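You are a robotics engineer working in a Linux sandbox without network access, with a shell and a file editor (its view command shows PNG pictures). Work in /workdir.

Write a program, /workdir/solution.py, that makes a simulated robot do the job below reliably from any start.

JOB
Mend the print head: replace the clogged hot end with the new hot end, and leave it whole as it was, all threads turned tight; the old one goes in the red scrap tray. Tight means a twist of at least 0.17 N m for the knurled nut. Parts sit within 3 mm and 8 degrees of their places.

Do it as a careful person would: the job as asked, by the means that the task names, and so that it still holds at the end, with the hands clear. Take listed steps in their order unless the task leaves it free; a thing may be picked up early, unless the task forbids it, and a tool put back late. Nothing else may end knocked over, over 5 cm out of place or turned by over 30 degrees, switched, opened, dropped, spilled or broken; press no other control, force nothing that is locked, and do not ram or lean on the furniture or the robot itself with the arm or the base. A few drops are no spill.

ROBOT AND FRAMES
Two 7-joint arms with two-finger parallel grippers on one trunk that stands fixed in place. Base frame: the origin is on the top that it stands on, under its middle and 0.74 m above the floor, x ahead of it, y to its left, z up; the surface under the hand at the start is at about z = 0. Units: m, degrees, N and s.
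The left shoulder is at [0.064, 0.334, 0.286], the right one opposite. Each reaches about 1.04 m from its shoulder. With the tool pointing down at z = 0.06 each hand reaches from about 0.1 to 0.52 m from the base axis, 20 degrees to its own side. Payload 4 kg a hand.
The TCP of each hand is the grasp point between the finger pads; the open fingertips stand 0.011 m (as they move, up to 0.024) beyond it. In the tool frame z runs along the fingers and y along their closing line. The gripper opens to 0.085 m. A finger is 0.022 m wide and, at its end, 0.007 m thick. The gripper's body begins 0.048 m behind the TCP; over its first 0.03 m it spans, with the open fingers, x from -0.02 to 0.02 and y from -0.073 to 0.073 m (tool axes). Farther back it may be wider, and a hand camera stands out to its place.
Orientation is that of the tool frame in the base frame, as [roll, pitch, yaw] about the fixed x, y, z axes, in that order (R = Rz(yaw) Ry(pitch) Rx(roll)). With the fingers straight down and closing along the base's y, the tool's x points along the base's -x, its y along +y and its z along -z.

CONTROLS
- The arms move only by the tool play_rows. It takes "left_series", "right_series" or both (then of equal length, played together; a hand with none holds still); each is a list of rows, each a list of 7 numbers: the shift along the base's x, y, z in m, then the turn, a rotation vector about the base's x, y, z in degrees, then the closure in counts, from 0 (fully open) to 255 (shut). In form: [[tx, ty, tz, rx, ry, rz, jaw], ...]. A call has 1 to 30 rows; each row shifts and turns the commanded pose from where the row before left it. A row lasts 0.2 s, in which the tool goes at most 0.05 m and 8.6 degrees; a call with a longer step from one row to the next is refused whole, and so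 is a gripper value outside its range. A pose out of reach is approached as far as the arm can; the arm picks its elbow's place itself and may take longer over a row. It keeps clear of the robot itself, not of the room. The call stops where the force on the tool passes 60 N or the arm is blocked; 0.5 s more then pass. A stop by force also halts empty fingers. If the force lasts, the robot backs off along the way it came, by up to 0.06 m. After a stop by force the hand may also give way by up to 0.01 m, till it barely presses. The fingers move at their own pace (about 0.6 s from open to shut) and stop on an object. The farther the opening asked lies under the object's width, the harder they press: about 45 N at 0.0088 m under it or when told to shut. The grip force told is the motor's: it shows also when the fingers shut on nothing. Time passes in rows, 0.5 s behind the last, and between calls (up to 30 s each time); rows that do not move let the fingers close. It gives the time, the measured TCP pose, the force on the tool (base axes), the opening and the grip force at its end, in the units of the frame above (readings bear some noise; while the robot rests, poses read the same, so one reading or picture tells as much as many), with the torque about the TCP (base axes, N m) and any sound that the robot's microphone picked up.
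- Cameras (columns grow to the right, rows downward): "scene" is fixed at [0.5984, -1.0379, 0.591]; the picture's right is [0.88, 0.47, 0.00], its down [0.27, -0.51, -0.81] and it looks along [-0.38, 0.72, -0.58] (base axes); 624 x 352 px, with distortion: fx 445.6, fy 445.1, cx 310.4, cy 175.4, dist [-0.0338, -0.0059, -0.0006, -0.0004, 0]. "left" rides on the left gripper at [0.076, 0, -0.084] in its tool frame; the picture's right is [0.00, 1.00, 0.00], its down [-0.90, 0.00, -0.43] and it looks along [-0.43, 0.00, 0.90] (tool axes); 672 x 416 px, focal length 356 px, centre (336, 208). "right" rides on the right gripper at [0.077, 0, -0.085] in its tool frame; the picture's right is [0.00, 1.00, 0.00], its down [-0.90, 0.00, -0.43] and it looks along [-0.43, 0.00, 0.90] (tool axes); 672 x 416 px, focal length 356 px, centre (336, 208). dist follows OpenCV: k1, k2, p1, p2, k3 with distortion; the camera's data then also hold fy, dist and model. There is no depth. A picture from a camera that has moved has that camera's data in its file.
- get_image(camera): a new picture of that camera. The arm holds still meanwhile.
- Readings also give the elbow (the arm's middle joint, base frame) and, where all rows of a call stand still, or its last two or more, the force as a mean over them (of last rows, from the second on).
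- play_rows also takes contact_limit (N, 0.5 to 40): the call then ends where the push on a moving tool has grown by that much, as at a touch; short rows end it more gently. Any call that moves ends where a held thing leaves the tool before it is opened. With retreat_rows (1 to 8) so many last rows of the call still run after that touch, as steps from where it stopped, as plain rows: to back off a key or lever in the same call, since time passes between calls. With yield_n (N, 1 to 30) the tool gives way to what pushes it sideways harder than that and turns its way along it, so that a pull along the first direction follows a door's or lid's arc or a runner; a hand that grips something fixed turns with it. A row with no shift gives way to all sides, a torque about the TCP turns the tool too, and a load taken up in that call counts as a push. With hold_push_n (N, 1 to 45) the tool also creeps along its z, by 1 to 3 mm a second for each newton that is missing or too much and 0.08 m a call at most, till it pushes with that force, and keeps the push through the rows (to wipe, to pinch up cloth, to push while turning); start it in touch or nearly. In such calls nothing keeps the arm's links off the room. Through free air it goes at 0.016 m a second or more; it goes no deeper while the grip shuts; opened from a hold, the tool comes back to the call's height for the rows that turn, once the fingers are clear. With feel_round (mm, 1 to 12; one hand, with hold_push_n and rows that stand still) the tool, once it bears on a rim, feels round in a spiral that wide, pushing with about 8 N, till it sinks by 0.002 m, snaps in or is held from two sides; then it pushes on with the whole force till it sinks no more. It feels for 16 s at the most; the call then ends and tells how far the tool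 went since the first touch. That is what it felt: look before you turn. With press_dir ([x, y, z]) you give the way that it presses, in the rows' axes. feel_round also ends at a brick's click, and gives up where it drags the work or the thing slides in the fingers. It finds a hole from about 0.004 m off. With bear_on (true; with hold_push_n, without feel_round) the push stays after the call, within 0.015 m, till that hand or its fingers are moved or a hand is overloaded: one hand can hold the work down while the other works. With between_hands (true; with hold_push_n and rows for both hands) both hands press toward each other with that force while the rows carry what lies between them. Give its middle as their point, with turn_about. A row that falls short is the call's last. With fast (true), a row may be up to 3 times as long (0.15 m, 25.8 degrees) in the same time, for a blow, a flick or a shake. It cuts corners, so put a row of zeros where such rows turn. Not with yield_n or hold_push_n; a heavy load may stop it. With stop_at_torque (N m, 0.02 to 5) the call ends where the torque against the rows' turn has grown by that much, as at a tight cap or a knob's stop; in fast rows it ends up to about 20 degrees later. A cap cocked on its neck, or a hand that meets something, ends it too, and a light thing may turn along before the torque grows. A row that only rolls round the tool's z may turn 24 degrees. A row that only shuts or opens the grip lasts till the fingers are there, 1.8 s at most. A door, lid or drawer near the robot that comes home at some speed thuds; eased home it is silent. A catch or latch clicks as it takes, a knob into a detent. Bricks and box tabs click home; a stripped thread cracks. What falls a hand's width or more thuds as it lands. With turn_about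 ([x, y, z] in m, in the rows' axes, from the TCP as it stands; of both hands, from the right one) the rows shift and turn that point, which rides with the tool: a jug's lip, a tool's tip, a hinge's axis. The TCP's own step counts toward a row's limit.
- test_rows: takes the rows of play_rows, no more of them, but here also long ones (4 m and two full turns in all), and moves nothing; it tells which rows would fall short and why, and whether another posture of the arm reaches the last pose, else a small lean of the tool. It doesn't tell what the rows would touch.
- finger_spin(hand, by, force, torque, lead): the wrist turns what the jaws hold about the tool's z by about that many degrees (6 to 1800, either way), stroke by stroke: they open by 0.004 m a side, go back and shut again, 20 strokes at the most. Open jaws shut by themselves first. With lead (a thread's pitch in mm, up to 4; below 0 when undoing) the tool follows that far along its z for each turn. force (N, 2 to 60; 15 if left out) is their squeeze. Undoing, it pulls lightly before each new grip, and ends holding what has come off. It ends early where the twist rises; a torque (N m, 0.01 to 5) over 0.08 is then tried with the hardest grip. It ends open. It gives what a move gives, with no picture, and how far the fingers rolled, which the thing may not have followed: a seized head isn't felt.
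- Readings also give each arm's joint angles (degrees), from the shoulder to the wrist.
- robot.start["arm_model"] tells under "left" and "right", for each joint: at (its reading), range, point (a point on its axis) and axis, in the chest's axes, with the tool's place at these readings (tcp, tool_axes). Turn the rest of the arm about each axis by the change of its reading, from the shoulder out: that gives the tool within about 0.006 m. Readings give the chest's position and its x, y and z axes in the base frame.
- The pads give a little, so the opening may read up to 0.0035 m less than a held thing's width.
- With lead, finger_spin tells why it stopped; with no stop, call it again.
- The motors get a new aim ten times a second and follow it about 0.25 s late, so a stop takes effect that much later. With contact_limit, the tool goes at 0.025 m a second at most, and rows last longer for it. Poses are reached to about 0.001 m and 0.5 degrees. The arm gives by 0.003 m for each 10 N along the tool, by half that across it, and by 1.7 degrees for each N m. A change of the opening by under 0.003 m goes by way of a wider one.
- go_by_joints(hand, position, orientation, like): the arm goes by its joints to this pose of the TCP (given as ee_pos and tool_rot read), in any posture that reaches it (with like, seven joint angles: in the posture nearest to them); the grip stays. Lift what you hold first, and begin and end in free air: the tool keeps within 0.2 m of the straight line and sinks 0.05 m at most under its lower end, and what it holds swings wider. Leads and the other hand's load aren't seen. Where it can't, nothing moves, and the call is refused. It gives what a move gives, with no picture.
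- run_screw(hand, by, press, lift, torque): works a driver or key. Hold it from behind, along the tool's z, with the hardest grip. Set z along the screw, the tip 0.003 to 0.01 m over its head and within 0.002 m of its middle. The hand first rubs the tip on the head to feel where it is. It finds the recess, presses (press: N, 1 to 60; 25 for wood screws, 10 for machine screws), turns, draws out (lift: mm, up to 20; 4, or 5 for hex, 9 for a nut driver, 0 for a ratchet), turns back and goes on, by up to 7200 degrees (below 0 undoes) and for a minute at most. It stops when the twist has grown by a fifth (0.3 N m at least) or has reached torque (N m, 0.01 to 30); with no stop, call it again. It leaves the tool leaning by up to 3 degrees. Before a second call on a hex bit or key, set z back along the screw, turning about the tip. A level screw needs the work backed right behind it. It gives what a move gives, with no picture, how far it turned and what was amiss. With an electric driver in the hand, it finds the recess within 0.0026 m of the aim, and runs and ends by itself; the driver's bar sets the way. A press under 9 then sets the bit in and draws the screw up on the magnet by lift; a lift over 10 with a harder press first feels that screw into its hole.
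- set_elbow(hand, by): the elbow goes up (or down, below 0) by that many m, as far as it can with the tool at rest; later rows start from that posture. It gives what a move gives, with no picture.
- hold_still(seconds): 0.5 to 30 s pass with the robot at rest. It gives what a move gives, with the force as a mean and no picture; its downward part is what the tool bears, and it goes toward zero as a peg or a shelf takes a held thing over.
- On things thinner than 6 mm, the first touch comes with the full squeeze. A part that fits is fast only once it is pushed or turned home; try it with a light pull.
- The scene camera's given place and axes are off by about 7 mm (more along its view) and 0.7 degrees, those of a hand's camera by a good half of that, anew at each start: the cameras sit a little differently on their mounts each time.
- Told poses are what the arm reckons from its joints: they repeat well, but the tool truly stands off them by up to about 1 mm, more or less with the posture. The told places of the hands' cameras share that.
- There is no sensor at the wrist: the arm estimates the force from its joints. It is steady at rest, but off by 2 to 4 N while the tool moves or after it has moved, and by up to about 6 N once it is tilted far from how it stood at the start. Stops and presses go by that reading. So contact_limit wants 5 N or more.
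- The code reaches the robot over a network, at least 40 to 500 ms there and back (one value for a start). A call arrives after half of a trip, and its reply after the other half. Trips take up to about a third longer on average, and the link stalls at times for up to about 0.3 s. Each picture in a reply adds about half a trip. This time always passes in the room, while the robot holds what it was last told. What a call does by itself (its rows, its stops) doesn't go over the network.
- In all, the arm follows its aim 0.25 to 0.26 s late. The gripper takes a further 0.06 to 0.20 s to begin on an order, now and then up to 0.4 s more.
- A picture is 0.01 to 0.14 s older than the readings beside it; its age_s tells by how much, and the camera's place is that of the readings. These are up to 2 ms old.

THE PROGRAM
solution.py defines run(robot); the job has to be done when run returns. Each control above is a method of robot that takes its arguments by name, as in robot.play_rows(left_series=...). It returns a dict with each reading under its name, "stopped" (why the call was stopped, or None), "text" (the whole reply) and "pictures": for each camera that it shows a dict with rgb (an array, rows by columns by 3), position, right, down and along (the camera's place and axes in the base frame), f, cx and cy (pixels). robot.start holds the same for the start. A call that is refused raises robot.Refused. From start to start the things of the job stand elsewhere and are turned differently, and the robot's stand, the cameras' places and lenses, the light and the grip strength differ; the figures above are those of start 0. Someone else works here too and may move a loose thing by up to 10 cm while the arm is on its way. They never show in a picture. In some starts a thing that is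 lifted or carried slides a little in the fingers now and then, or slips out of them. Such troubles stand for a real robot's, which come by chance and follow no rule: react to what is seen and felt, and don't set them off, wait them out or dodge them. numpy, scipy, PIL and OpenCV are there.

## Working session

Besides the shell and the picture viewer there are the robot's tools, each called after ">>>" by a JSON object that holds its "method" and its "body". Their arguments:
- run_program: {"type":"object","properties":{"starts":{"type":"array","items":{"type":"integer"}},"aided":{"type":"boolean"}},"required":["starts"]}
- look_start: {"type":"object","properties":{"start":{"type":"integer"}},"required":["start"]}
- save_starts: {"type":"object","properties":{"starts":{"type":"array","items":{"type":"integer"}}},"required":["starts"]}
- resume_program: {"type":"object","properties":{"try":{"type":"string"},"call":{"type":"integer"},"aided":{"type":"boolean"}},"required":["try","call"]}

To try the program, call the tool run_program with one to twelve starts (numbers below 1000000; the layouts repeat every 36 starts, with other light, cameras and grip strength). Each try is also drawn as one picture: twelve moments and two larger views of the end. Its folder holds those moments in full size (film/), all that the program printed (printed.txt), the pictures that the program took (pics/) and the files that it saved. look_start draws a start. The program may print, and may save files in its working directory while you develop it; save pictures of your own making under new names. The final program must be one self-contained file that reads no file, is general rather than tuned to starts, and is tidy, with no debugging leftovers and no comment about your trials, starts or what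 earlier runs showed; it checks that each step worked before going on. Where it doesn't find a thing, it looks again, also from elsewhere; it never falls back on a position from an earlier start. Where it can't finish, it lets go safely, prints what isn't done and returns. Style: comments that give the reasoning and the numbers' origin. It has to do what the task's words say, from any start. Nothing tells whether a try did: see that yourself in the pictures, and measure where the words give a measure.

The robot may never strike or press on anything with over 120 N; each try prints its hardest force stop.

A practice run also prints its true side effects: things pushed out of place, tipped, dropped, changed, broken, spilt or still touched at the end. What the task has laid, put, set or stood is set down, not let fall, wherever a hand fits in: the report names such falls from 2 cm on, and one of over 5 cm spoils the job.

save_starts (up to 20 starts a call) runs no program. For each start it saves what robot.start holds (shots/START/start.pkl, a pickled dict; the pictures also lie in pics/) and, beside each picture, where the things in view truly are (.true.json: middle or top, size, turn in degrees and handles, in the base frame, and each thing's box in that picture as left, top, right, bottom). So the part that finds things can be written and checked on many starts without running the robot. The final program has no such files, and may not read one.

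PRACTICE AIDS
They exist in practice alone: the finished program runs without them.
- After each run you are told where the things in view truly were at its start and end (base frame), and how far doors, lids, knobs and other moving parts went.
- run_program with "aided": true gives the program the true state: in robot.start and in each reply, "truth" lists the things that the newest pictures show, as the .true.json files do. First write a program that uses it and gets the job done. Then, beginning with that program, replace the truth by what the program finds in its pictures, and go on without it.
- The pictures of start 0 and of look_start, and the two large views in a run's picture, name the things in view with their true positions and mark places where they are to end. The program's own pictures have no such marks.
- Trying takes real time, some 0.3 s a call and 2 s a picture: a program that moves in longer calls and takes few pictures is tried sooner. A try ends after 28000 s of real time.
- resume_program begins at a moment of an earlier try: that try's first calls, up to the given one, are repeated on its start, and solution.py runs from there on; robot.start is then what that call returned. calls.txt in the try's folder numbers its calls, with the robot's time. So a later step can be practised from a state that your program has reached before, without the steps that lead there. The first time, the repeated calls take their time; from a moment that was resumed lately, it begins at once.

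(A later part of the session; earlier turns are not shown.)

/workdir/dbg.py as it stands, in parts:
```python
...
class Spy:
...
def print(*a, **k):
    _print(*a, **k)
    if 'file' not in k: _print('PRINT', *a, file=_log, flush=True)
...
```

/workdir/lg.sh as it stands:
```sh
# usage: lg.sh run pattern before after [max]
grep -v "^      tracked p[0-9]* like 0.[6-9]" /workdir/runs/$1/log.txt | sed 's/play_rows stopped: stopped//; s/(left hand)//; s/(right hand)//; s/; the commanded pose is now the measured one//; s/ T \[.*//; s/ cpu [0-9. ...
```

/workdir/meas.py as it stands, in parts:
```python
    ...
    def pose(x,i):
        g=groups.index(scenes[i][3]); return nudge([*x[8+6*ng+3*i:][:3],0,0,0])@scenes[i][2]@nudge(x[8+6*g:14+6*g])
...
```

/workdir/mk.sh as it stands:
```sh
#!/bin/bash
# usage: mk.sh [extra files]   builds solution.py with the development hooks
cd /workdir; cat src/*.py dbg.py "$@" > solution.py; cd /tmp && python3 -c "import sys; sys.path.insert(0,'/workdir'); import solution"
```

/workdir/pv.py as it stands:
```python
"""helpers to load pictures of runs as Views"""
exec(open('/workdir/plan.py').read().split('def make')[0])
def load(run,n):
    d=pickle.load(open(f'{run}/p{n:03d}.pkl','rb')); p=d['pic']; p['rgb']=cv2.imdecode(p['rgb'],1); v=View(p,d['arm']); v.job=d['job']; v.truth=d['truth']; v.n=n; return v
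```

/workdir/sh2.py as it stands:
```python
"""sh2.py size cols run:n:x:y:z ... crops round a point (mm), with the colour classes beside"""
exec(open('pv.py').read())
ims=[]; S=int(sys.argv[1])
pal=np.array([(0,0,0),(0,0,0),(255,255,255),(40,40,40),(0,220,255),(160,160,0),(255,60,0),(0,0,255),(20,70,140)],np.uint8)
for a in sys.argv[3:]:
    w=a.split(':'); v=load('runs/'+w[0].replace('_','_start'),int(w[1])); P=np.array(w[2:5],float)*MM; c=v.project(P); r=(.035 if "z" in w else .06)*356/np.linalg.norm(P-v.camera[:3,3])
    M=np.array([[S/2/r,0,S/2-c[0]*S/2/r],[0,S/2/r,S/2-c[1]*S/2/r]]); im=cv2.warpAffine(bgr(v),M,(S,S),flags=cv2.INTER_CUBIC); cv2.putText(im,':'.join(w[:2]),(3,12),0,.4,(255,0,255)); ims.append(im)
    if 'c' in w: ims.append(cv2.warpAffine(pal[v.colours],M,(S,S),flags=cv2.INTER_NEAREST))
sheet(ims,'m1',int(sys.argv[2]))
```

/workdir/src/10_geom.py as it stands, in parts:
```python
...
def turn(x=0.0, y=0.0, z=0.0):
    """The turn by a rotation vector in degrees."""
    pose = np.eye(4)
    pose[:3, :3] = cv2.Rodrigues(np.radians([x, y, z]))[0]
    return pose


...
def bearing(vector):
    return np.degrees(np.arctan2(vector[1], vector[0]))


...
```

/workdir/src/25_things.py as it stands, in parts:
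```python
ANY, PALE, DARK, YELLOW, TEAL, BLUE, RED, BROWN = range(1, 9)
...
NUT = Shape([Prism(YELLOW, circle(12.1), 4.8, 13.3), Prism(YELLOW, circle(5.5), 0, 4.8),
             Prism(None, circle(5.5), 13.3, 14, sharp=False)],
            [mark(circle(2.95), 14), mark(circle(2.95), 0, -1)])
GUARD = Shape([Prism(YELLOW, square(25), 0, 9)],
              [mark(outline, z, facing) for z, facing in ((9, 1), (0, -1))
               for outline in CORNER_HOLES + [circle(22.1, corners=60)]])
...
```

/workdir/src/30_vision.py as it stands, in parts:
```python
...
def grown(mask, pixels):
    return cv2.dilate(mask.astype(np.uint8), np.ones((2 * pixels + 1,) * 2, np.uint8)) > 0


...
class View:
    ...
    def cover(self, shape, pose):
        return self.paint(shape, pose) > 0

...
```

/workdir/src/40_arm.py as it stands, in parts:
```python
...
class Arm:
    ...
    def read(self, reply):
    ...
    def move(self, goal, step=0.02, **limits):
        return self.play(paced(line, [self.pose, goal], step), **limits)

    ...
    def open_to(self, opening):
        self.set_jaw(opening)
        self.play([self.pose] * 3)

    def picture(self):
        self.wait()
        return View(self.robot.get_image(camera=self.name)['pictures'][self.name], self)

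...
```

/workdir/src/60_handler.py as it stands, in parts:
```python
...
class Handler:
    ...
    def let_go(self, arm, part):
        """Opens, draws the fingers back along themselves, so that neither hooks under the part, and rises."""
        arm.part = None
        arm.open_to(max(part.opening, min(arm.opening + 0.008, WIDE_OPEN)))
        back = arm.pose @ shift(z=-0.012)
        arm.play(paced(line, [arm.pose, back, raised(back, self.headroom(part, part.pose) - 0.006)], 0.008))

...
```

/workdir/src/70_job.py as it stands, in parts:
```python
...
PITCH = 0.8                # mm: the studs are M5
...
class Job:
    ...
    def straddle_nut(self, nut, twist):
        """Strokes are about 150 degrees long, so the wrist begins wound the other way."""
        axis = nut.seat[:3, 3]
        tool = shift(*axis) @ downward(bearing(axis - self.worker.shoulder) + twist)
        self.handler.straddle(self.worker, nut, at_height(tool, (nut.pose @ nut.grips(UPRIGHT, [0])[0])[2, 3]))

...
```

```bash
cd /workdir && grep -hoi ".\{30\}thud.\{20\}" runs/02[1-6]*/log.txt | head -3; grep -hoiE "(heard|microphone|sound|click).{40}" runs/*/log.txt | sed 's/[0-9.]\+//g' | sort | uniq -c | sort -rn | head; grep "finger_spin\|STEP 1[4-9]\|check.*nut\|PRINT" runs/021_start69/log.txt | tail -28 | cut -c1-220; ls runs/021_start69 | head -30; cat x3.py x4.py x5.py | head -70
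```

```text
  #780 t1587 play_rows heard: thud [0.0935, -0.1926, 0
  #597 t1237 play_rows heard: thud [0.1571, -0.1608, 0
      2 heard: thud [, -, ] w 
      #50 t278 finger_spin fingers rolled: -530.0; strokes: 4; stopped: it has come off its thread and is still held [0.2341, -0.2775, 0.1174] w 0.0237 F [-1.0, -0.4, -1.0] T [0.18, 0.09, -0.14]
      #80 t405 finger_spin fingers rolled: -910.0; strokes: 6 [0.2907, -0.2781, 0.1093] w 0.0356 F [-1.3, -0.1, 0.7] T [0.19, 0.01, 0.01]
      #81 t475 finger_spin fingers rolled: -720.0; strokes: 5 [0.2908, -0.2784, 0.1109] w 0.0356 F [-0.3, -0.6, 0.7] T [0.3, 0.1, 0.09]
      #82 t543 finger_spin fingers rolled: -720.0; strokes: 5; stopped: it has come off its thread and is still held [0.2899, -0.2772, 0.1174] w 0.0239 F [0.0, -0.5, 0.9] T [0.2, 0.06, -0.15]
STEP 14 screw_on first nut call 472 t 1157 cpu 28
    check first nut [99.7, -171.2, -0.0] y90.0 t0.0 | seat [-170.7, -17.8, -81.1] y134.6 t0.0
      #508 t1268 finger_spin fingers rolled: 810.0; strokes: 6 [0.2333, -0.278, 0.1133] w 0.0356 F [-0.3, -1.5, -0.5] T [0.16, 0.28, 0.22]
      #509 t1337 finger_spin fingers rolled: 900.0; strokes: 6 [0.2335, -0.2779, 0.1125] w 0.0359 F [-3.1, -0.9, -0.8] T [0.11, -0.31, 0.18]
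      #510 t1395 finger_spin fingers rolled: 450.0; strokes: 6; stopped: the twist at the wrist rose to the torque asked for [0.2336, -0.278, 0.113] w 0.0351 F [-1.6, -1.3, 0.0] T [0.27, 0.0, 0.02]
    check first nut [233.4, -278.2, 81.9] y-44.6 t0.0 | seat [-0.4, 0.0, 0.8] y-0.0 t0.0
STEP 15 screw_on second nut call 517 t 1403 cpu 29
    check second nut [82.3, -117.3, -0.0] y-90.0 t0.0 | seat [-260.9, -31.7, -81.1] y-45.4 t0.0
      #552 t1512 finger_spin fingers rolled: 920.0; strokes: 6 [0.2897, -0.2779, 0.1133] w 0.0356 F [-0.8, 0.1, 1.2] T [-0.13, 0.03, 0.1]
      #553 t1582 finger_spin fingers rolled: 900.0; strokes: 6 [0.2898, -0.2772, 0.1151] w 0.0364 F [-1.9, -0.2, 0.0] T [0.02, -0.01, 0.16]
      #554 t1621 finger_spin fingers rolled: 322.0; strokes: 4; stopped: the twist at the wrist rose to the torque asked for [0.2899, -0.2777, 0.1155] w 0.0364 F [-0.9, -1.1, 0.6] T [0.04, 0.08, 0.03]
    check second nut [290.2, -278.1, 80.4] y-44.6 t0.0 | seat [-0.0, -0.0, -0.7] y-0.0 t0.0
STEP 16 tighten first nut call 561 t 1629 cpu 30
      #579 t1666 finger_spin fingers rolled: 21.0; strokes: 2; stopped: the twist at the wrist rose to the torque asked for [0.2337, -0.2778, 0.1083] w 0.0364 F [-1.1, 0.1, 0.3] T [-0.09, 0.01, 0.08]
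      #580 t1677 finger_spin fingers rolled: 2.0; strokes: 2; stopped: the twist at the wrist rose to the torque asked for [0.234, -0.2779, 0.1083] w 0.0343 F [-2.1, -0.2, 0.2] T [-0.17, -0.04, 0.08]
STEP 17 tighten second nut call 582 t 1680 cpu 30
      #596 t1710 finger_spin fingers rolled: 30.0; strokes: 2; stopped: the twist at the wrist rose to the torque asked for [0.2905, -0.2781, 0.1059] w 0.0359 F [-1.9, -0.8, 0.7] T [0.23, -0.07, 0.0]
      #597 t1724 finger_spin fingers rolled: 30.0; strokes: 2 [0.2905, -0.2783, 0.1056] w 0.0333 F [-1.0, -0.8, 2.3] T [0.03, -0.01, -0.1]
PRINT Trying again: the second nut is not tight yet.
      #611 t1757 finger_spin fingers rolled: 72.0; strokes: 2; stopped: the twist at the wrist rose to the torque asked for [0.2901, -0.2781, 0.1058] w 0.0359 F [-1.2, 0.6, 0.8] T [-0.06, 0.03, 0.01]
      #612 t1769 finger_spin fingers rolled: 11.0; strokes: 2; stopped: the twist at the wrist rose to the torque asked for [0.2904, -0.2781, 0.1057] w 0.0333 F [-1.4, -0.1, 1.3] T [0.02, 0.05, -0.05]
STEP 18 inspect call 614 t 1772 cpu 30
PRINT The print head is mended and the clogged hot end is in the scrap tray.
STEP 19 withdraw call 627 t 1790 cpu 30
calls.txt
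film
film.png
job00.pkl
job01.pkl
job02.pkl
job03.pkl
job04.pkl
job05.pkl
job06.pkl
job07.pkl
job08.pkl
job09.pkl
job10.pkl
job11.pkl
job12.pkl
job13.pkl
job14.pkl
job15.pkl
job16.pkl
job17.pkl
job18.pkl
job19.pkl
log.txt
p001.pkl
p002.pkl
p003.pkl
p004.pkl
p005.pkl
p006.pkl
def stop(s,*a): raise SystemExit
Job.plan_ahead=stop
RESUME='/workdir/runs/021_start78/job14.pkl'
def run(robot):
    global SPY
    SPY = Spy(robot); job = Job(SPY); arm = job.worker; h = job.handler; nut = job.room.nuts[0]
    for aim in (0, 0.016, 0.019, 0, 0.016, 0.019):
        arm_, grip, _, _ = h.first_leg(nut, nut.pose, [job.seat_goal(nut)])
        job.finder.check(arm, nut, nut.pose @ grip); home = nut.pose
        h.straddle(arm, nut, nut.pose @ grip); arm.open_to(aim); f = SPY.last['left_grip_force']; h.lift(arm, nut, inverse(grip)); out = []
        for k in range(5):
            arm.picture(); T = SPY.truth; T = T['things'] if isinstance(T, dict) else T
            t = min([t for t in T if t['name'] == 'knurled nut'], key=lambda t: np.linalg.norm(t['centre'] - arm.pose[:3, 3]))
            c = apply(inverse(arm.pose), np.array(t['centre'])) * 1e3
            out.append('(%.1f %.1f y%d w%.1f)' % (c[0], c[2], t['yaw'], arm.opening * 1e3))
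            p = arm.pose; arm.move(raised(p, 0.08), 0.015); arm.read(SPY.hold_still(seconds=3)); arm.move(p, 0.015)
        print(aim, f, *out)
        h.set_down(arm, home)
def _run(robot):
    job = Job(robot); arm = job.arms[1]
    job.mover.rest(job.arms[0])
    def go(*p):
        path = paced(arm.swing, [arm.present_posture(), np.array(p, float)], 0.03)
        ok = arm.can_follow(path)
        if ok: arm.play(path)
        w = (arm.pose @ shift(z=-WRIST_TO_TCP))[:3, 3] - arm.shoulder; e = np.array(SPY.last.get('right_elbow', [0,0,0])) - arm.shoulder
        a = unit(w); up = unit(UP - a * a[2]); side = np.cross(up, a); back = -arm.pose[:3, 2]
        log('E', list(p), ok, 'swivel %.1f toolplane %.1f strain %.2f' % (np.degrees(np.arctan2(e @ side, e @ up)), np.degrees(np.arctan2(back @ side, back @ up)), arm.strain(arm.pose[None])[0]), SPY.last.get('right_joint angles'))
    go(-70, .4, .34, 0, 0, 0)
    for r, z in ((.47, .05), (.33, .05), (.62, .05)):
        for lx, ly, tw in ((0, 0, 0), (10, 0, 0), (20, 0, 0), (33, 0, 0), (50, 0, 0), (20, 0, 0), (0, 0, 0), (-33, 0, 0), (-33, 0, 80), (-33, 0, -80), (-33, 25, 0), (-33, -25, 0), (0, 0, 0), (0, 0, 120), (0, 0, -120)):
            go(-100, r, z, lx, ly, tw)
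```

```bash
cd /workdir && grep "STEP 18" runs/026_start69/log.txt && cat > x6.py <<'E'
RESUME='/workdir/runs/026_start69/job18.pkl'
def run(robot):
    global SPY
    SPY = Spy(robot); job = Job(SPY); arm = job.worker; h = job.handler; nut = job.room.nuts[0]
    def yaw():
        arm.picture(); T = SPY.truth; T = T['things'] if isinstance(T, dict) else T
        return min([t for t in T if t['name'] == 'knurled nut'], key=lambda t: np.linalg.norm(t['centre'] - arm.pose[:3, 3]))['yaw']
    def tz(): return SPY.hold_still(seconds=1)['left_wrist_torque'][2]
    job.straddle_nut(nut, 90); out = []
    for k in range(3):
        arm.move(arm.pose @ turn(z=2)); out.append(tz())
    print('open', out, yaw())
    arm.open_to(0); print('shut', tz(), yaw()); out = []
    for k in range(34):
        arm.read(SPY.play_rows(left_series=[[0, 0, 0, 0, 0, -(0.4 if k < 8 else 2 if k < 14 else 6), 255]]))
        t = SPY.last['text']; out.append('%.1f:%.2f:%d%s' % (bearing(arm.pose[:, 0]), tz(), yaw(), ' HEARD' if 'heard' in t else ''))
    print(*out)
E
./mk.sh x6.py
```

```text
STEP 18 inspect call 588 t 1725 cpu 33
```

>>> {"method": "resume_program", "body": {"try": "026_start69", "call": 588, "aided": true}}

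```text
start 69: the program ran to its end; ended at 1912 s after 165 calls; force stops 0; side effects: ph nut is still touched; picture: runs/027_start69/film.png
truly, at the start (base frame, m): hot end middle [0.299, -0.389, 0.008], turned -113.0 degrees; hot end clamp middle [0.262, -0.279, 0.047], turned -45.0 degrees; head fan middle [0.262, -0.279, 0.065], turned -45.0 degrees; fan guard middle [0.262, -0.279, 0.077], turned -45.0 degrees; knurled nut middle [0.29, -0.279, 0.089], turned -45.0 degrees; knurled nut middle [0.233, -0.279, 0.089], turned -45.0 degrees; clogged hot end middle [0.256, -0.284, 0.044], turned -45.0 degrees; red scrap tray top [0.495, -0.512, 0.004], turned -45.0 degrees; scrap tray middle [0.495, -0.512, 0.011], turned -45.0 degrees; print head leaflet middle [0.401, -0.16, 0.133], turned -46.0 degrees
truly, at the end (base frame, m): hot end middle [0.259, -0.282, 0.044], turned -45.0 degrees; hot end clamp middle [0.261, -0.279, 0.047], turned -45.0 degrees; head fan middle [0.262, -0.28, 0.065], turned -45.0 degrees; fan guard middle [0.262, -0.279, 0.077], turned -45.0 degrees; knurled nut middle [0.29, -0.279, 0.089], turned -145.0 degrees; knurled nut middle [0.233, -0.279, 0.089], turned -132.0 degrees; clogged hot end middle [0.497, -0.51, 0.012], turned -45.0 degrees; red scrap tray top [0.495, -0.512, 0.004], turned -45.0 degrees; print head leaflet middle [0.401, -0.16, 0.133], turned -46.0 degrees; scrap tray middle [0.495, -0.512, 0.011], turned -45.0 degrees
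open [0.05, 0.02, 0.19] -120.0
shut 0.17 -120.0
9.4:-0.02:-119 9.1:-0.13:-119 8.5:-0.01:-119 8.2:0.00:-119 7.9:-0.24:-119 7.3:0.05:-119 7.0:0.03:-118 6.6:-0.03:-118 4.7:-0.14:-118 2.4:-0.04:-117 0.4:-0.05:-117 -1.4:0.11:-116 -3.0:0.16:-116 -4.8:0.22:-117 -10.7:0.23:-122 -16.5:0.19:-126 -22.6:0.17:-127 -28.9:0.17:-128 -35.0:0.11:-128 -41.4:-0.04:-128 -47.3:-0.07:-128 -53.4:-0.01:-127 -59.1:-0.10:-127 -64.5:0.43:-129 -70.8:0.52:-130 -77.2:0.19:-130 -83.2:0.26:-131 -89.1:0.12:-131 -95.6:-0.04:-130 -101.8:-0.11:-130 -107.2:0.18:-130 -112.7:0.32:-131 -118.8:0.15:-131 -124.8:0.28:-132
```

```bash
cd /workdir && cat > o7.py <<'E'
exec(open('pv.py').read())
import glob
for r in sys.argv[1:]:
  for f in sorted(glob.glob('runs/'+r+'/p???.pkl'))[-12:]:
    d=pickle.load(open(f,'rb')); T=d['truth'] or []; T=T['things'] if isinstance(T,dict) else T
    print(f[-8:],d['job'].done,[(round(t['centre'][0]*1000),round(t['centre'][2]*1000,1),t['yaw']) for t in T if t['name']=='knurled nut'])
print([t for t in T if t['name']=='knurled nut'][:1])
E
python3 o7.py 021_start69 026_start64; grep -n "finger_spin" runs/021_start69/calls.txt | tail -7 | cut -c1-250; ls runs | head -30; grep -l "finger_spin" runs/00*/calls.txt runs/01*/calls.txt
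```

```text
p048.pkl 13 [(82, 7.0, 40.0), (99, 7.0, 53.0)]
p049.pkl 14 [(82, 7.0, 40.0), (99, 7.0, 53.0)]
p050.pkl 14 [(82, 7.0, 40.0), (100, 29.0, 53.0)]
p051.pkl 14 [(82, 7.0, 40.0), (235, 118.0, -82.0)]
p052.pkl 14 [(82, 7.0, 40.0), (233, 89.0, -110.0)]
p053.pkl 15 [(82, 7.0, 40.0), (233, 89.0, -110.0)]
p054.pkl 15 [(82, 29.0, 40.0), (233, 89.0, -110.0)]
p055.pkl 15 [(290, 117.0, 85.0), (233, 89.0, -110.0)]
p056.pkl 15 [(290, 89.0, 57.0), (233, 89.0, -110.0)]
p057.pkl 18 [(290, 89.0, -33.0), (233, 89.0, -122.0)]
p058.pkl 18 [(290, 89.0, -33.0), (233, 89.0, -122.0)]
p059.pkl 18 [(290, 89.0, -33.0), (233, 89.0, -122.0)]
p057.pkl 14 [(281, 7.0, 54.0), (209, 7.0, -83.0)]
p058.pkl 14 [(281, 7.0, 54.0), (209, 29.0, -83.0)]
p059.pkl 14 [(281, 7.0, 54.0), (163, 119.0, -68.0)]
p060.pkl 14 [(281, 7.0, 54.0), (163, 89.0, -163.0)]
p061.pkl 15 [(281, 7.0, 54.0), (163, 89.0, -163.0)]
p062.pkl 15 [(281, 29.0, 54.0), (163, 89.0, -163.0)]
p063.pkl 15 [(219, 118.0, -80.0), (163, 89.0, -163.0)]
p064.pkl 15 [(219, 89.0, -162.0), (163, 89.0, -163.0)]
p065.pkl 18 [(219, 89.0, -163.0), (163, 89.0, -120.0)]
p066.pkl 18 [(219, 89.0, -163.0), (163, 89.0, -120.0)]
p067.pkl 18 [(219, 89.0, -163.0), (163, 89.0, -120.0)]
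p068.pkl 19 [(219, 89.0, -163.0), (163, 89.0, -120.0)]
[{'name': 'knurled nut', 'centre': [0.219, -0.208, 0.089], 'size': [0.024, 0.024, 0.014], 'yaw': -163.0, 'tilt': 0, 'foot_top_z': [0.082, 0.096]}]
554:554 1620.8 s finger_spin
579:579 1666.2 s finger_spin
580:580 1677.4 s finger_spin
596:596 1709.9 s finger_spin
597:597 1723.6 s finger_spin
611:611 1757.1 s finger_spin
612:612 1768.8 s finger_spin
003_start0
004_start0
005_start0
006_start0
007_start0
008_start0
008_start3
009_start24
010_start24
011_start24
012_start24
013_start10
013_start12
013_start15
013_start16
013_start2
013_start23
013_start28
013_start3
013_start30
013_start32
013_start33
013_start8
014_start0
014_start1
014_start11
014_start13
014_start14
014_start17
014_start18
runs/004_start0/calls.txt
runs/005_start0/calls.txt
runs/006_start0/calls.txt
runs/007_start0/calls.txt
runs/009_start24/calls.txt
runs/010_start24/calls.txt
runs/011_start24/calls.txt
runs/012_start24/calls.txt
runs/016_start36/calls.txt
runs/016_start38/calls.txt
runs/016_start39/calls.txt
runs/016_start44/calls.txt
runs/016_start48/calls.txt
runs/016_start50/calls.txt
runs/016_start52/calls.txt
runs/016_start62/calls.txt
runs/016_start64/calls.txt
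runs/016_start66/calls.txt
runs/016_start68/calls.txt
runs/017_start39/calls.txt
runs/018_start44/calls.txt
runs/019_start39/calls.txt
```

```bash
cd /workdir && cat > x6.py <<'E'
RESUME='/workdir/runs/026_start69/job18.pkl'
def run(robot):
    global SPY
    SPY = Spy(robot); job = Job(SPY); arm = job.worker; h = job.handler
    def yaw():
        arm.picture(); T = SPY.truth; T = T['things'] if isinstance(T, dict) else T
        return min([t for t in T if t['name'] == 'knurled nut'], key=lambda t: np.linalg.norm(t['centre'] - arm.pose[:3, 3]))['yaw']
    def spin(**k):
        r = arm.spin(**k); t = SPY.last
        print(list(k.values()), t['fingers rolled'], t['strokes'], '!' if r else '', t.get('heard') or '', yaw())
    nut = job.room.nuts[0]; job.straddle_nut(nut, 90); print(yaw())
    spin(by=-120, force=30, lead=-PITCH)
    for q in (0.1, 0.1, 0.17, 0.17, 0.25, 0.25, 0.36, 0.36, 0.5, 0.5, 0.7, 0.7, 1, 1, 2, 2): spin(by=120, force=15, lead=PITCH, torque=q)
    for q in (2, 2, .2): spin(by=120, force=60, lead=PITCH, torque=q)
    h.let_go(arm, nut)
E
./mk.sh x6.py
```

```text
(no output)
```

>>> {"method": "resume_program", "body": {"try": "026_start69", "call": 588, "aided": true}}

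```text
start 69: the program ran to its end; ended at 2116 s after 81 calls; force stops 0; side effects: none; picture: runs/028_start69/film.png
truly, at the start (base frame, m): hot end middle [0.299, -0.389, 0.008], turned -113.0 degrees; hot end clamp middle [0.262, -0.279, 0.047], turned -45.0 degrees; head fan middle [0.262, -0.279, 0.065], turned -45.0 degrees; fan guard middle [0.262, -0.279, 0.077], turned -45.0 degrees; knurled nut middle [0.29, -0.279, 0.089], turned -45.0 degrees; knurled nut middle [0.233, -0.279, 0.089], turned -45.0 degrees; clogged hot end middle [0.256, -0.284, 0.044], turned -45.0 degrees; red scrap tray top [0.495, -0.512, 0.004], turned -45.0 degrees; scrap tray middle [0.495, -0.512, 0.011], turned -45.0 degrees; print head leaflet middle [0.401, -0.16, 0.133], turned -46.0 degrees
truly, at the end (base frame, m): hot end middle [0.259, -0.282, 0.044], turned -45.0 degrees; hot end clamp middle [0.261, -0.279, 0.047], turned -45.0 degrees; head fan middle [0.262, -0.28, 0.065], turned -45.0 degrees; fan guard middle [0.262, -0.279, 0.077], turned -45.0 degrees; knurled nut middle [0.29, -0.279, 0.089], turned -145.0 degrees; knurled nut middle [0.233, -0.279, 0.089], turned -156.0 degrees; clogged hot end middle [0.497, -0.51, 0.012], turned -45.0 degrees; red scrap tray top [0.495, -0.512, 0.004], turned -45.0 degrees; print head leaflet middle [0.401, -0.16, 0.133], turned -46.0 degrees; scrap tray middle [0.495, -0.512, 0.011], turned -45.0 degrees
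-120.0
[-120, 30, -0.8] -120.0 4   -24.0
[120, 15, 0.8, 0.1] 42.0 2 !  -77.0
[120, 15, 0.8, 0.1] 2.0 2 !  -81.0
[120, 15, 0.8, 0.17] 2.0 2 !  -90.0
[120, 15, 0.8, 0.17] 2.0 2 !  -92.0
[120, 15, 0.8, 0.25] 2.0 2 !  -101.0
[120, 15, 0.8, 0.25] 2.0 2 !  -105.0
[120, 15, 0.8, 0.36] 2.0 2 !  -115.0
[120, 15, 0.8, 0.36] 1.0 2 !  -120.0
[120, 15, 0.8, 0.5] 2.0 2 !  -128.0
[120, 15, 0.8, 0.5] 120.0 2   -131.0
[120, 15, 0.8, 0.7] 120.0 2   -132.0
[120, 15, 0.8, 0.7] 120.0 2   -152.0
[120, 15, 0.8, 1] 120.0 2   -153.0
[120, 15, 0.8, 1] 120.0 2   -154.0
[120, 15, 0.8, 2] 120.0 2   -154.0
[120, 15, 0.8, 2] 120.0 2   -155.0
[120, 60, 0.8, 2] 120.0 2   -156.0
[120, 60, 0.8, 2] 120.0 2   -156.0
[120, 60, 0.8, 0.2] 2.0 2 !  -156.0
```

```bash
cd /workdir && ./lg.sh 026_start44 "clogged hot end slipped" 5 14 | grep -v elbow; echo ----; ./lg.sh 026_start39 "fan slipped" 5 9 | grep -v elbow; echo ---; ./lg.sh 026_start64 "guard slipped" 5 9 | grep -v elbow; echo ---;  ./lg.sh 026_start75 "did not go" 12 1 | grep -v elbow; echo; grep -h -B3 "slipped out" runs/01[6-9]*/log.txt runs/02[0-36]*/log.txt | grep "left the tool" | sed 's/.*tool//; s/ w .*//' | sort -u
```

```text
shut #257 0.0221 39.6
lift clogged hot end w 0.0221 [0.0, -0.0, 31.35] lean -0.0 roll -0.0
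hold clogged hot end [-0.11, 0.01, 31.75] lean -0.4 roll 0.0 like 0.76
place [368.0, -500.0, 4.0] y-18.7 t0.0 120
#262 t809 play_rows stopped in row 15 : the held thing left the tool [0.4025, -0.4002, 0.0691] w 0.0 F [0.7, -1.5, -0.4]
PRINT Trouble: the clogged hot end slipped out of the right hand.
examine p33 clogged hot end True 0.72 [403, -345, 8] y-44 t0 TRUE [404, -345, 8] y-44.0 t0
grip clogged hot end right [-1.49  0.35  0.03 -0.   -0.   47.51] to [367.1, -515.2, 4.0] y-168.7 t0.0
check clogged hot end [408.9, -339.5, -0.0] y-44.1 t0.0 | seat [146.5, 60.0, -36.2] y0.8 t0.0
shut #310 0.0221 39.9
lift clogged hot end w 0.0221 [0.0, -0.0, 31.35] lean -0.0 roll -0.0
hold clogged hot end [-0.09, 0.01, 31.28] lean -0.1 roll 0.0 like 0.73
place [368.0, -500.0, 4.0] y-18.7 t0.0 120
hold clogged hot end [0.04, -0.0, 31.24] lean 0.2 roll 0.0 like 0.79
tray [362.0, -506.1, 0.0] y10.5 t0.0
#319 t903 play_rows stopped in row 7 : touch [0.3687, -0.5, 0.0354] w 0.0221 F [0.2, -1.9, 1.3]
----
shut #651 0.0499 39.1
lift fan w 0.0499 [0.0, -0.0, 24.15] lean 0.0 roll -0.0
hold fan [0.08, 0.02, 24.14] lean 0.2 roll -0.0 like 0.91
place [261.5, -278.6, 57.7] y-45.1 t0.0 1
#656 t1504 play_rows stopped in row 9 : the held thing left the tool [0.1177, -0.154, 0.053] w 0.0 F [3.9, -0.5, 0.0]
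PRINT Trouble: the fan slipped out of the left hand.
label [0.99, 0.28, 0.51, 0.27] ratio 7.0
examine p91 fan True 0.93 [54, -155, 7] y-30 t0 TRUE [54, -155, 8] y-30.0 t0
grip fan left [-90.75   0.48   0.02   0.    -0.   -28.89] to [261.5, -278.6, 57.7] y-45.1 t0.0
label [0.99, 0.26, 0.51, 0.27] ratio 7.7
check fan [53.5, -154.6, -0.0] y-29.8 t0.0 | seat [-234.7, -59.7, -57.7] y15.3 t0.0
---
shut #127 0.0499 33.5
lift fan guard w 0.0499 [-0.0, -0.0, 23.11] lean 0.0 roll 0.0
hold fan guard [0.06, 0.01, 22.84] lean 0.4 roll -0.0 like 0.89
place [29.2, -136.0, 0.0] y-30.0 t0.0 548
#132 t592 play_rows stopped in row 10 : the held thing left the tool [0.1236, -0.1856, 0.119] w 0.0 F [0.6, -0.9, -1.5]
PRINT Trouble: the fan guard slipped out of the left hand.
examine p20 fan guard True 0.96 [43, -162, 5] y-11 t0 TRUE [43, -162, 5] y-101.0 t180
grip fan guard left [-91.96   0.49   0.02   0.    -0.    -8.63] to [29.2, -136.0, 0.0] y60.0 t0.0
check fan guard [43.4, -161.6, 0.0] y-10.5 t0.0 | seat [-137.3, -71.7, -73.0] y34.5 t0.0
shut #183 0.0499 33.8
lift fan guard w 0.0499 [-0.0, -0.0, 23.11] lean 0.0 roll -0.0
hold fan guard [0.27, 0.03, 23.67] lean -0.4 roll 0.0 like 0.88
place [29.2, -136.0, 0.0] y-30.0 t0.0 548
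hold fan guard [0.41, 0.02, 23.43] lean 0.3 roll 0.0 like 0.89
#192 t682 play_rows stopped in row 11 : touch [0.0294, -0.1361, 0.0235] w 0.0499 F [0.6, -0.7, 0.8]
---
lift clamp w 0.052 [0.0, -0.0, 24.77] lean 0.0 roll -0.0
hold clamp [0.11, -0.07, 25.73] lean -0.2 roll -0.0 like 0.80
place [261.9, -278.8, 35.3] y-45.0 t0.0 1
hold clamp [-0.12, -0.04, 31.42] lean -2.1 roll 0.0 like 0.81
place [135.8, 9.2, 10.0] y60.0 t0.0 1652
hold clamp [-0.79, 0.02, 35.85] lean -3.5 roll 0.0 like 0.79
#391 t976 play_rows stopped in row 9 : touch [0.1352, 0.0092, 0.0358] w 0.052 F [0.5, 0.8, 0.3]
lower short -1.0 off [-0.4 -0.5]
PRINT Trouble: the clamp did not go in.
grip clamp left [-76.69   0.33   0.02  -0.    -0.    46.69] to [261.9, -278.8, 35.3] y-45.0 t0.0

; the commanded pose is now the measured one [0.1177, -0.154, 0.053]
; the commanded pose is now the measured one [0.1236, -0.1856, 0.119]
; the commanded pose is now the measured one [0.144, -0.154, 0.1049]
; the commanded pose is now the measured one [0.1978, -0.2008, 0.0918]
; the commanded pose is now the measured one [0.2025, -0.2389, 0.1324]
; the commanded pose is now the measured one [0.2281, -0.2126, 0.0774]
; the commanded pose is now the measured one [0.2435, -0.3044, 0.1352]
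; the commanded pose is now the measured one [0.2597, -0.0465, 0.0544]
; the commanded pose is now the measured one [0.2609, -0.2219, 0.1116]
; the commanded pose is now the measured one [0.2616, -0.2789, 0.128]
; the commanded pose is now the measured one [0.2618, -0.1441, 0.0585]
; the commanded pose is now the measured one [0.2622, -0.2786, 0.0978]
; the commanded pose is now the measured one [0.2778, -0.0943, 0.08]
; the commanded pose is now the measured one [0.2782, -0.226, 0.0372]
; the commanded pose is now the measured one [0.4025, -0.4002, 0.0691]
```

```bash
cd /workdir && grep -B1 "check fan guard" runs/026_start64/log.txt runs/026_start52/log.txt | cut -c1-120; python3 sh2.py 380 3 026_64:21:43:-162:5:z 026_64:19:43:-162:5:z 026_64:65:191:-208:78:z 026_64:5:191:-208:78:z 026_64:66:191:-208:78:z 026_64:6:191:-208:78:z
```

```text
runs/026_start64/log.txt-      tracked p12 like 0.92 (ov 0.95 sup 0.89) moved [-0.1  0.2  0. ] 0.1 deg
runs/026_start64/log.txt:    check fan guard [191.1, -207.7, 73.0] y-45.1 t0.0 | seat [-0.3, 0.1, 0.0] y-0.1 t0.0
--
runs/026_start64/log.txt-      tracked p21 like 0.94 (ov 0.94 sup 0.94) moved [ 0.2  0.2 -0. ] 0.1 deg
runs/026_start64/log.txt:    check fan guard [43.4, -161.6, 0.0] y-10.5 t0.0 | seat [-137.3, -71.7, -73.0] y34.5 t0.0
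--
runs/026_start64/log.txt-      tracked p53 like 0.93 (ov 0.92 sup 0.93) moved [-0.4 -0.3  0. ] 0.5 deg
runs/026_start64/log.txt:    check fan guard [28.7, -136.8, 0.0] y-30.5 t0.0 | seat [-165.3, -64.5, -73.0] y14.5 t0.0
--
runs/026_start64/log.txt-      tracked p56 like 0.93 (ov 0.95 sup 0.91) moved [-0.1 -0.7 -0. ] 0.2 deg
runs/026_start64/log.txt:    check fan guard [191.1, -208.7, 73.0] y-45.2 t0.0 | seat [0.5, -0.6, -0.0] y-0.2 t0.0
--
runs/026_start52/log.txt-      tracked p12 like 0.92 (ov 0.95 sup 0.89) moved [-0.1  0.  -0. ] 0.0 deg
runs/026_start52/log.txt:    check fan guard [262.3, -278.2, 72.3] y-44.9 t0.0 | seat [-0.1, -0.0, -0.0] y0.0 t0.0
--
runs/026_start52/log.txt-      tracked p41 like 0.92 (ov 0.94 sup 0.90) moved [-0.  -0.5 -0. ] 0.1 deg
runs/026_start52/log.txt:    check fan guard [154.4, -116.9, -0.0] y-29.9 t0.0 | seat [-190.4, 38.0, -72.3] y15.0 t0.0
--
runs/026_start52/log.txt-      tracked p44 like 0.93 (ov 0.94 sup 0.91) moved [ 0.6 -0.3 -0. ] 0.1 deg
runs/026_start52/log.txt:    check fan guard [263.0, -278.5, 72.3] y-44.9 t0.0 | seat [0.6, 0.2, -0.0] y0.1 t0.0
```

View /workdir/v/m1.png

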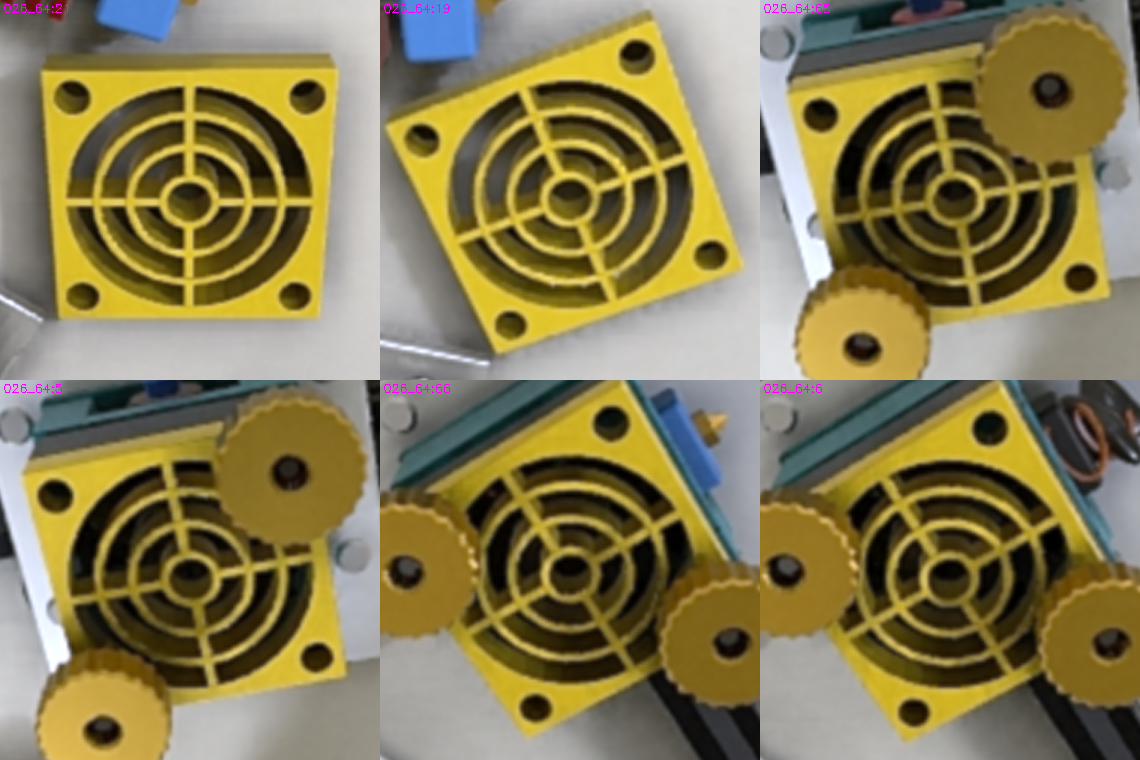

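```bash
cd /workdir && grep -h "slipped out" runs/01[6-9]*/log.txt runs/02[0-36]*/log.txt | sed 's/.*: the //; s/ slipped.*//' | sort | uniq -c; cat > o8.py <<'E'
exec(open('pv.py').read())
import glob
ims=[]
for r in sorted(glob.glob('runs/026_start*'))+sorted(glob.glob('runs/025_start*')):
    s=''
    for n in (5,6,7):
        v=load(r,n); room=pickle.load(open(r+'/job03.pkl','rb')).room; v.arm.mount=room.arms[0].mount
        hue=cv2.cvtColor(v.image,cv2.COLOR_RGB2HSV)[...,0]; y=v.colours==YELLOW
        nut=np.any([v.cover(NUT,p.pose) for p in room.nuts],axis=0); g=v.cover(GUARD,room.guard.pose)&~grown(nut,2); nut=~grown(~nut,2)
        br=v.image.max(axis=2)>.45
        s+=' | n %s g %s gb %s'%tuple(np.percentile(hue[m&y],[10,50,90]).round().astype(int) for m in (nut,g,g&br))
    print(r[5:].replace('start',''),s)
E
python3 o8.py; grep -l "nut was not found" runs/*/log.txt
```

```text
      3 clogged hot end
      1 fan
      5 fan guard
      2 first nut
      6 new hot end
026_111  | n [40 43 45] g [39 45 47] gb [45 46 48] | n [40 41 42] g [42 47 48] gb [46 47 48] | n [40 42 42] g [42 47 48] gb [46 48 48]
026_38  | n [41 43 44] g [41 46 48] gb [45 47 48] | n [40 42 43] g [44 47 49] gb [46 48 49] | n [40 42 43] g [43 47 49] gb [46 48 49]
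026_39  | n [40 43 44] g [38 46 48] gb [46 48 48] | n [39 42 43] g [38 46 48] gb [46 48 49] | n [41 42 43] g [40 47 49] gb [47 48 49]
026_44  | n [41 44 46] g [35 45 48] gb [45 47 48] | n [40 42 43] g [39 47 49] gb [46 48 49] | n [40 42 43] g [40 47 49] gb [47 49 49]
026_48  | n [41 43 44] g [39 48 50] gb [47 49 50] | n [40 43 44] g [40 48 50] gb [47 49 50] | n [40 42 43] g [44 49 50] gb [48 49 50]
026_52  | n [39 43 45] g [35 45 48] gb [44 46 48] | n [39 41 42] g [39 46 48] gb [45 48 49] | n [40 42 43] g [40 47 49] gb [46 48 49]
026_64  | n [41 43 44] g [39 47 49] gb [46 48 49] | n [40 42 42] g [39 47 49] gb [46 48 49] | n [40 42 43] g [43 48 49] gb [47 49 49]
026_68  | n [41 43 45] g [38 46 48] gb [46 47 49] | n [39 41 43] g [41 47 49] gb [46 48 49] | n [39 42 43] g [43 47 49] gb [46 48 49]
026_69  | n [41 43 44] g [41 46 48] gb [46 47 48] | n [40 42 42] g [43 47 48] gb [46 48 49] | n [40 42 42] g [44 47 49] gb [46 48 49]
026_75  | n [41 43 45] g [39 46 48] gb [46 47 48] | n [40 42 42] g [41 47 49] gb [46 48 49] | n [39 41 42] g [41 47 49] gb [46 48 49]
026_84  | n [41 44 44] g [36 48 50] gb [47 49 50] | n [40 42 43] g [37 47 49] gb [46 48 49] | n [41 42 43] g [43 49 50] gb [48 49 50]
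026_88  | n [41 43 45] g [38 46 48] gb [46 47 48] | n [40 42 42] g [40 47 49] gb [46 48 49] | n [40 42 43] g [41 48 49] gb [47 48 49]
025_0  | n [41 43 45] g [39 46 47] gb [45 47 48] | n [40 42 42] g [42 47 48] gb [46 48 48] | n [40 41 42] g [42 47 48] gb [46 48 48]
025_1  | n [41 43 44] g [40 47 48] gb [47 48 49] | n [41 42 42] g [40 47 48] gb [46 48 48] | n [40 42 43] g [41 48 49] gb [47 48 49]
025_10  | n [41 44 45] g [40 47 48] gb [46 47 48] | n [40 42 43] g [42 47 49] gb [46 48 49] | n [40 42 43] g [44 48 49] gb [47 48 49]
025_12  | n [41 43 44] g [39 47 49] gb [46 48 49] | n [40 42 43] g [39 48 49] gb [46 48 49] | n [40 42 43] g [45 49 50] gb [48 49 50]
025_14  | n [41 44 46] g [36 46 48] gb [46 47 49] | n [40 42 43] g [39 47 49] gb [46 48 49] | n [40 42 43] g [41 48 49] gb [47 49 50]
025_17  | n [41 43 44] g [39 46 48] gb [46 47 49] | n [40 42 43] g [40 47 49] gb [46 48 49] | n [40 42 43] g [41 47 49] gb [47 48 49]
025_22  | n [41 44 46] g [35 46 48] gb [46 47 48] | n [40 42 42] g [39 47 49] gb [46 48 49] | n [40 42 43] g [41 48 50] gb [47 49 50]
025_3  | n [40 43 44] g [39 46 48] gb [45 47 48] | n [39 41 42] g [42 47 48] gb [45 47 48] | n [40 42 43] g [44 48 49] gb [47 48 49]
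025_31  | n [41 43 44] g [35 47 49] gb [46 48 50] | n [39 42 43] g [35 47 50] gb [46 48 50] | n [40 42 43] g [38 47 50] gb [46 48 50]
025_4  | n [41 43 44] g [38 47 49] gb [47 48 49] | n [40 42 43] g [38 47 49] gb [46 48 49] | n [40 42 43] g [40 47 49] gb [46 48 49]
025_5  | n [40 43 43] g [42 47 48] gb [46 48 48] | n [40 42 42] g [41 47 48] gb [46 47 48] | n [40 41 42] g [42 47 48] gb [46 47 48]
025_7  | n [41 43 44] g [40 47 48] gb [46 48 49] | n [40 42 43] g [40 46 48] gb [46 47 48] | n [40 42 43] g [41 47 48] gb [46 48 48]
```

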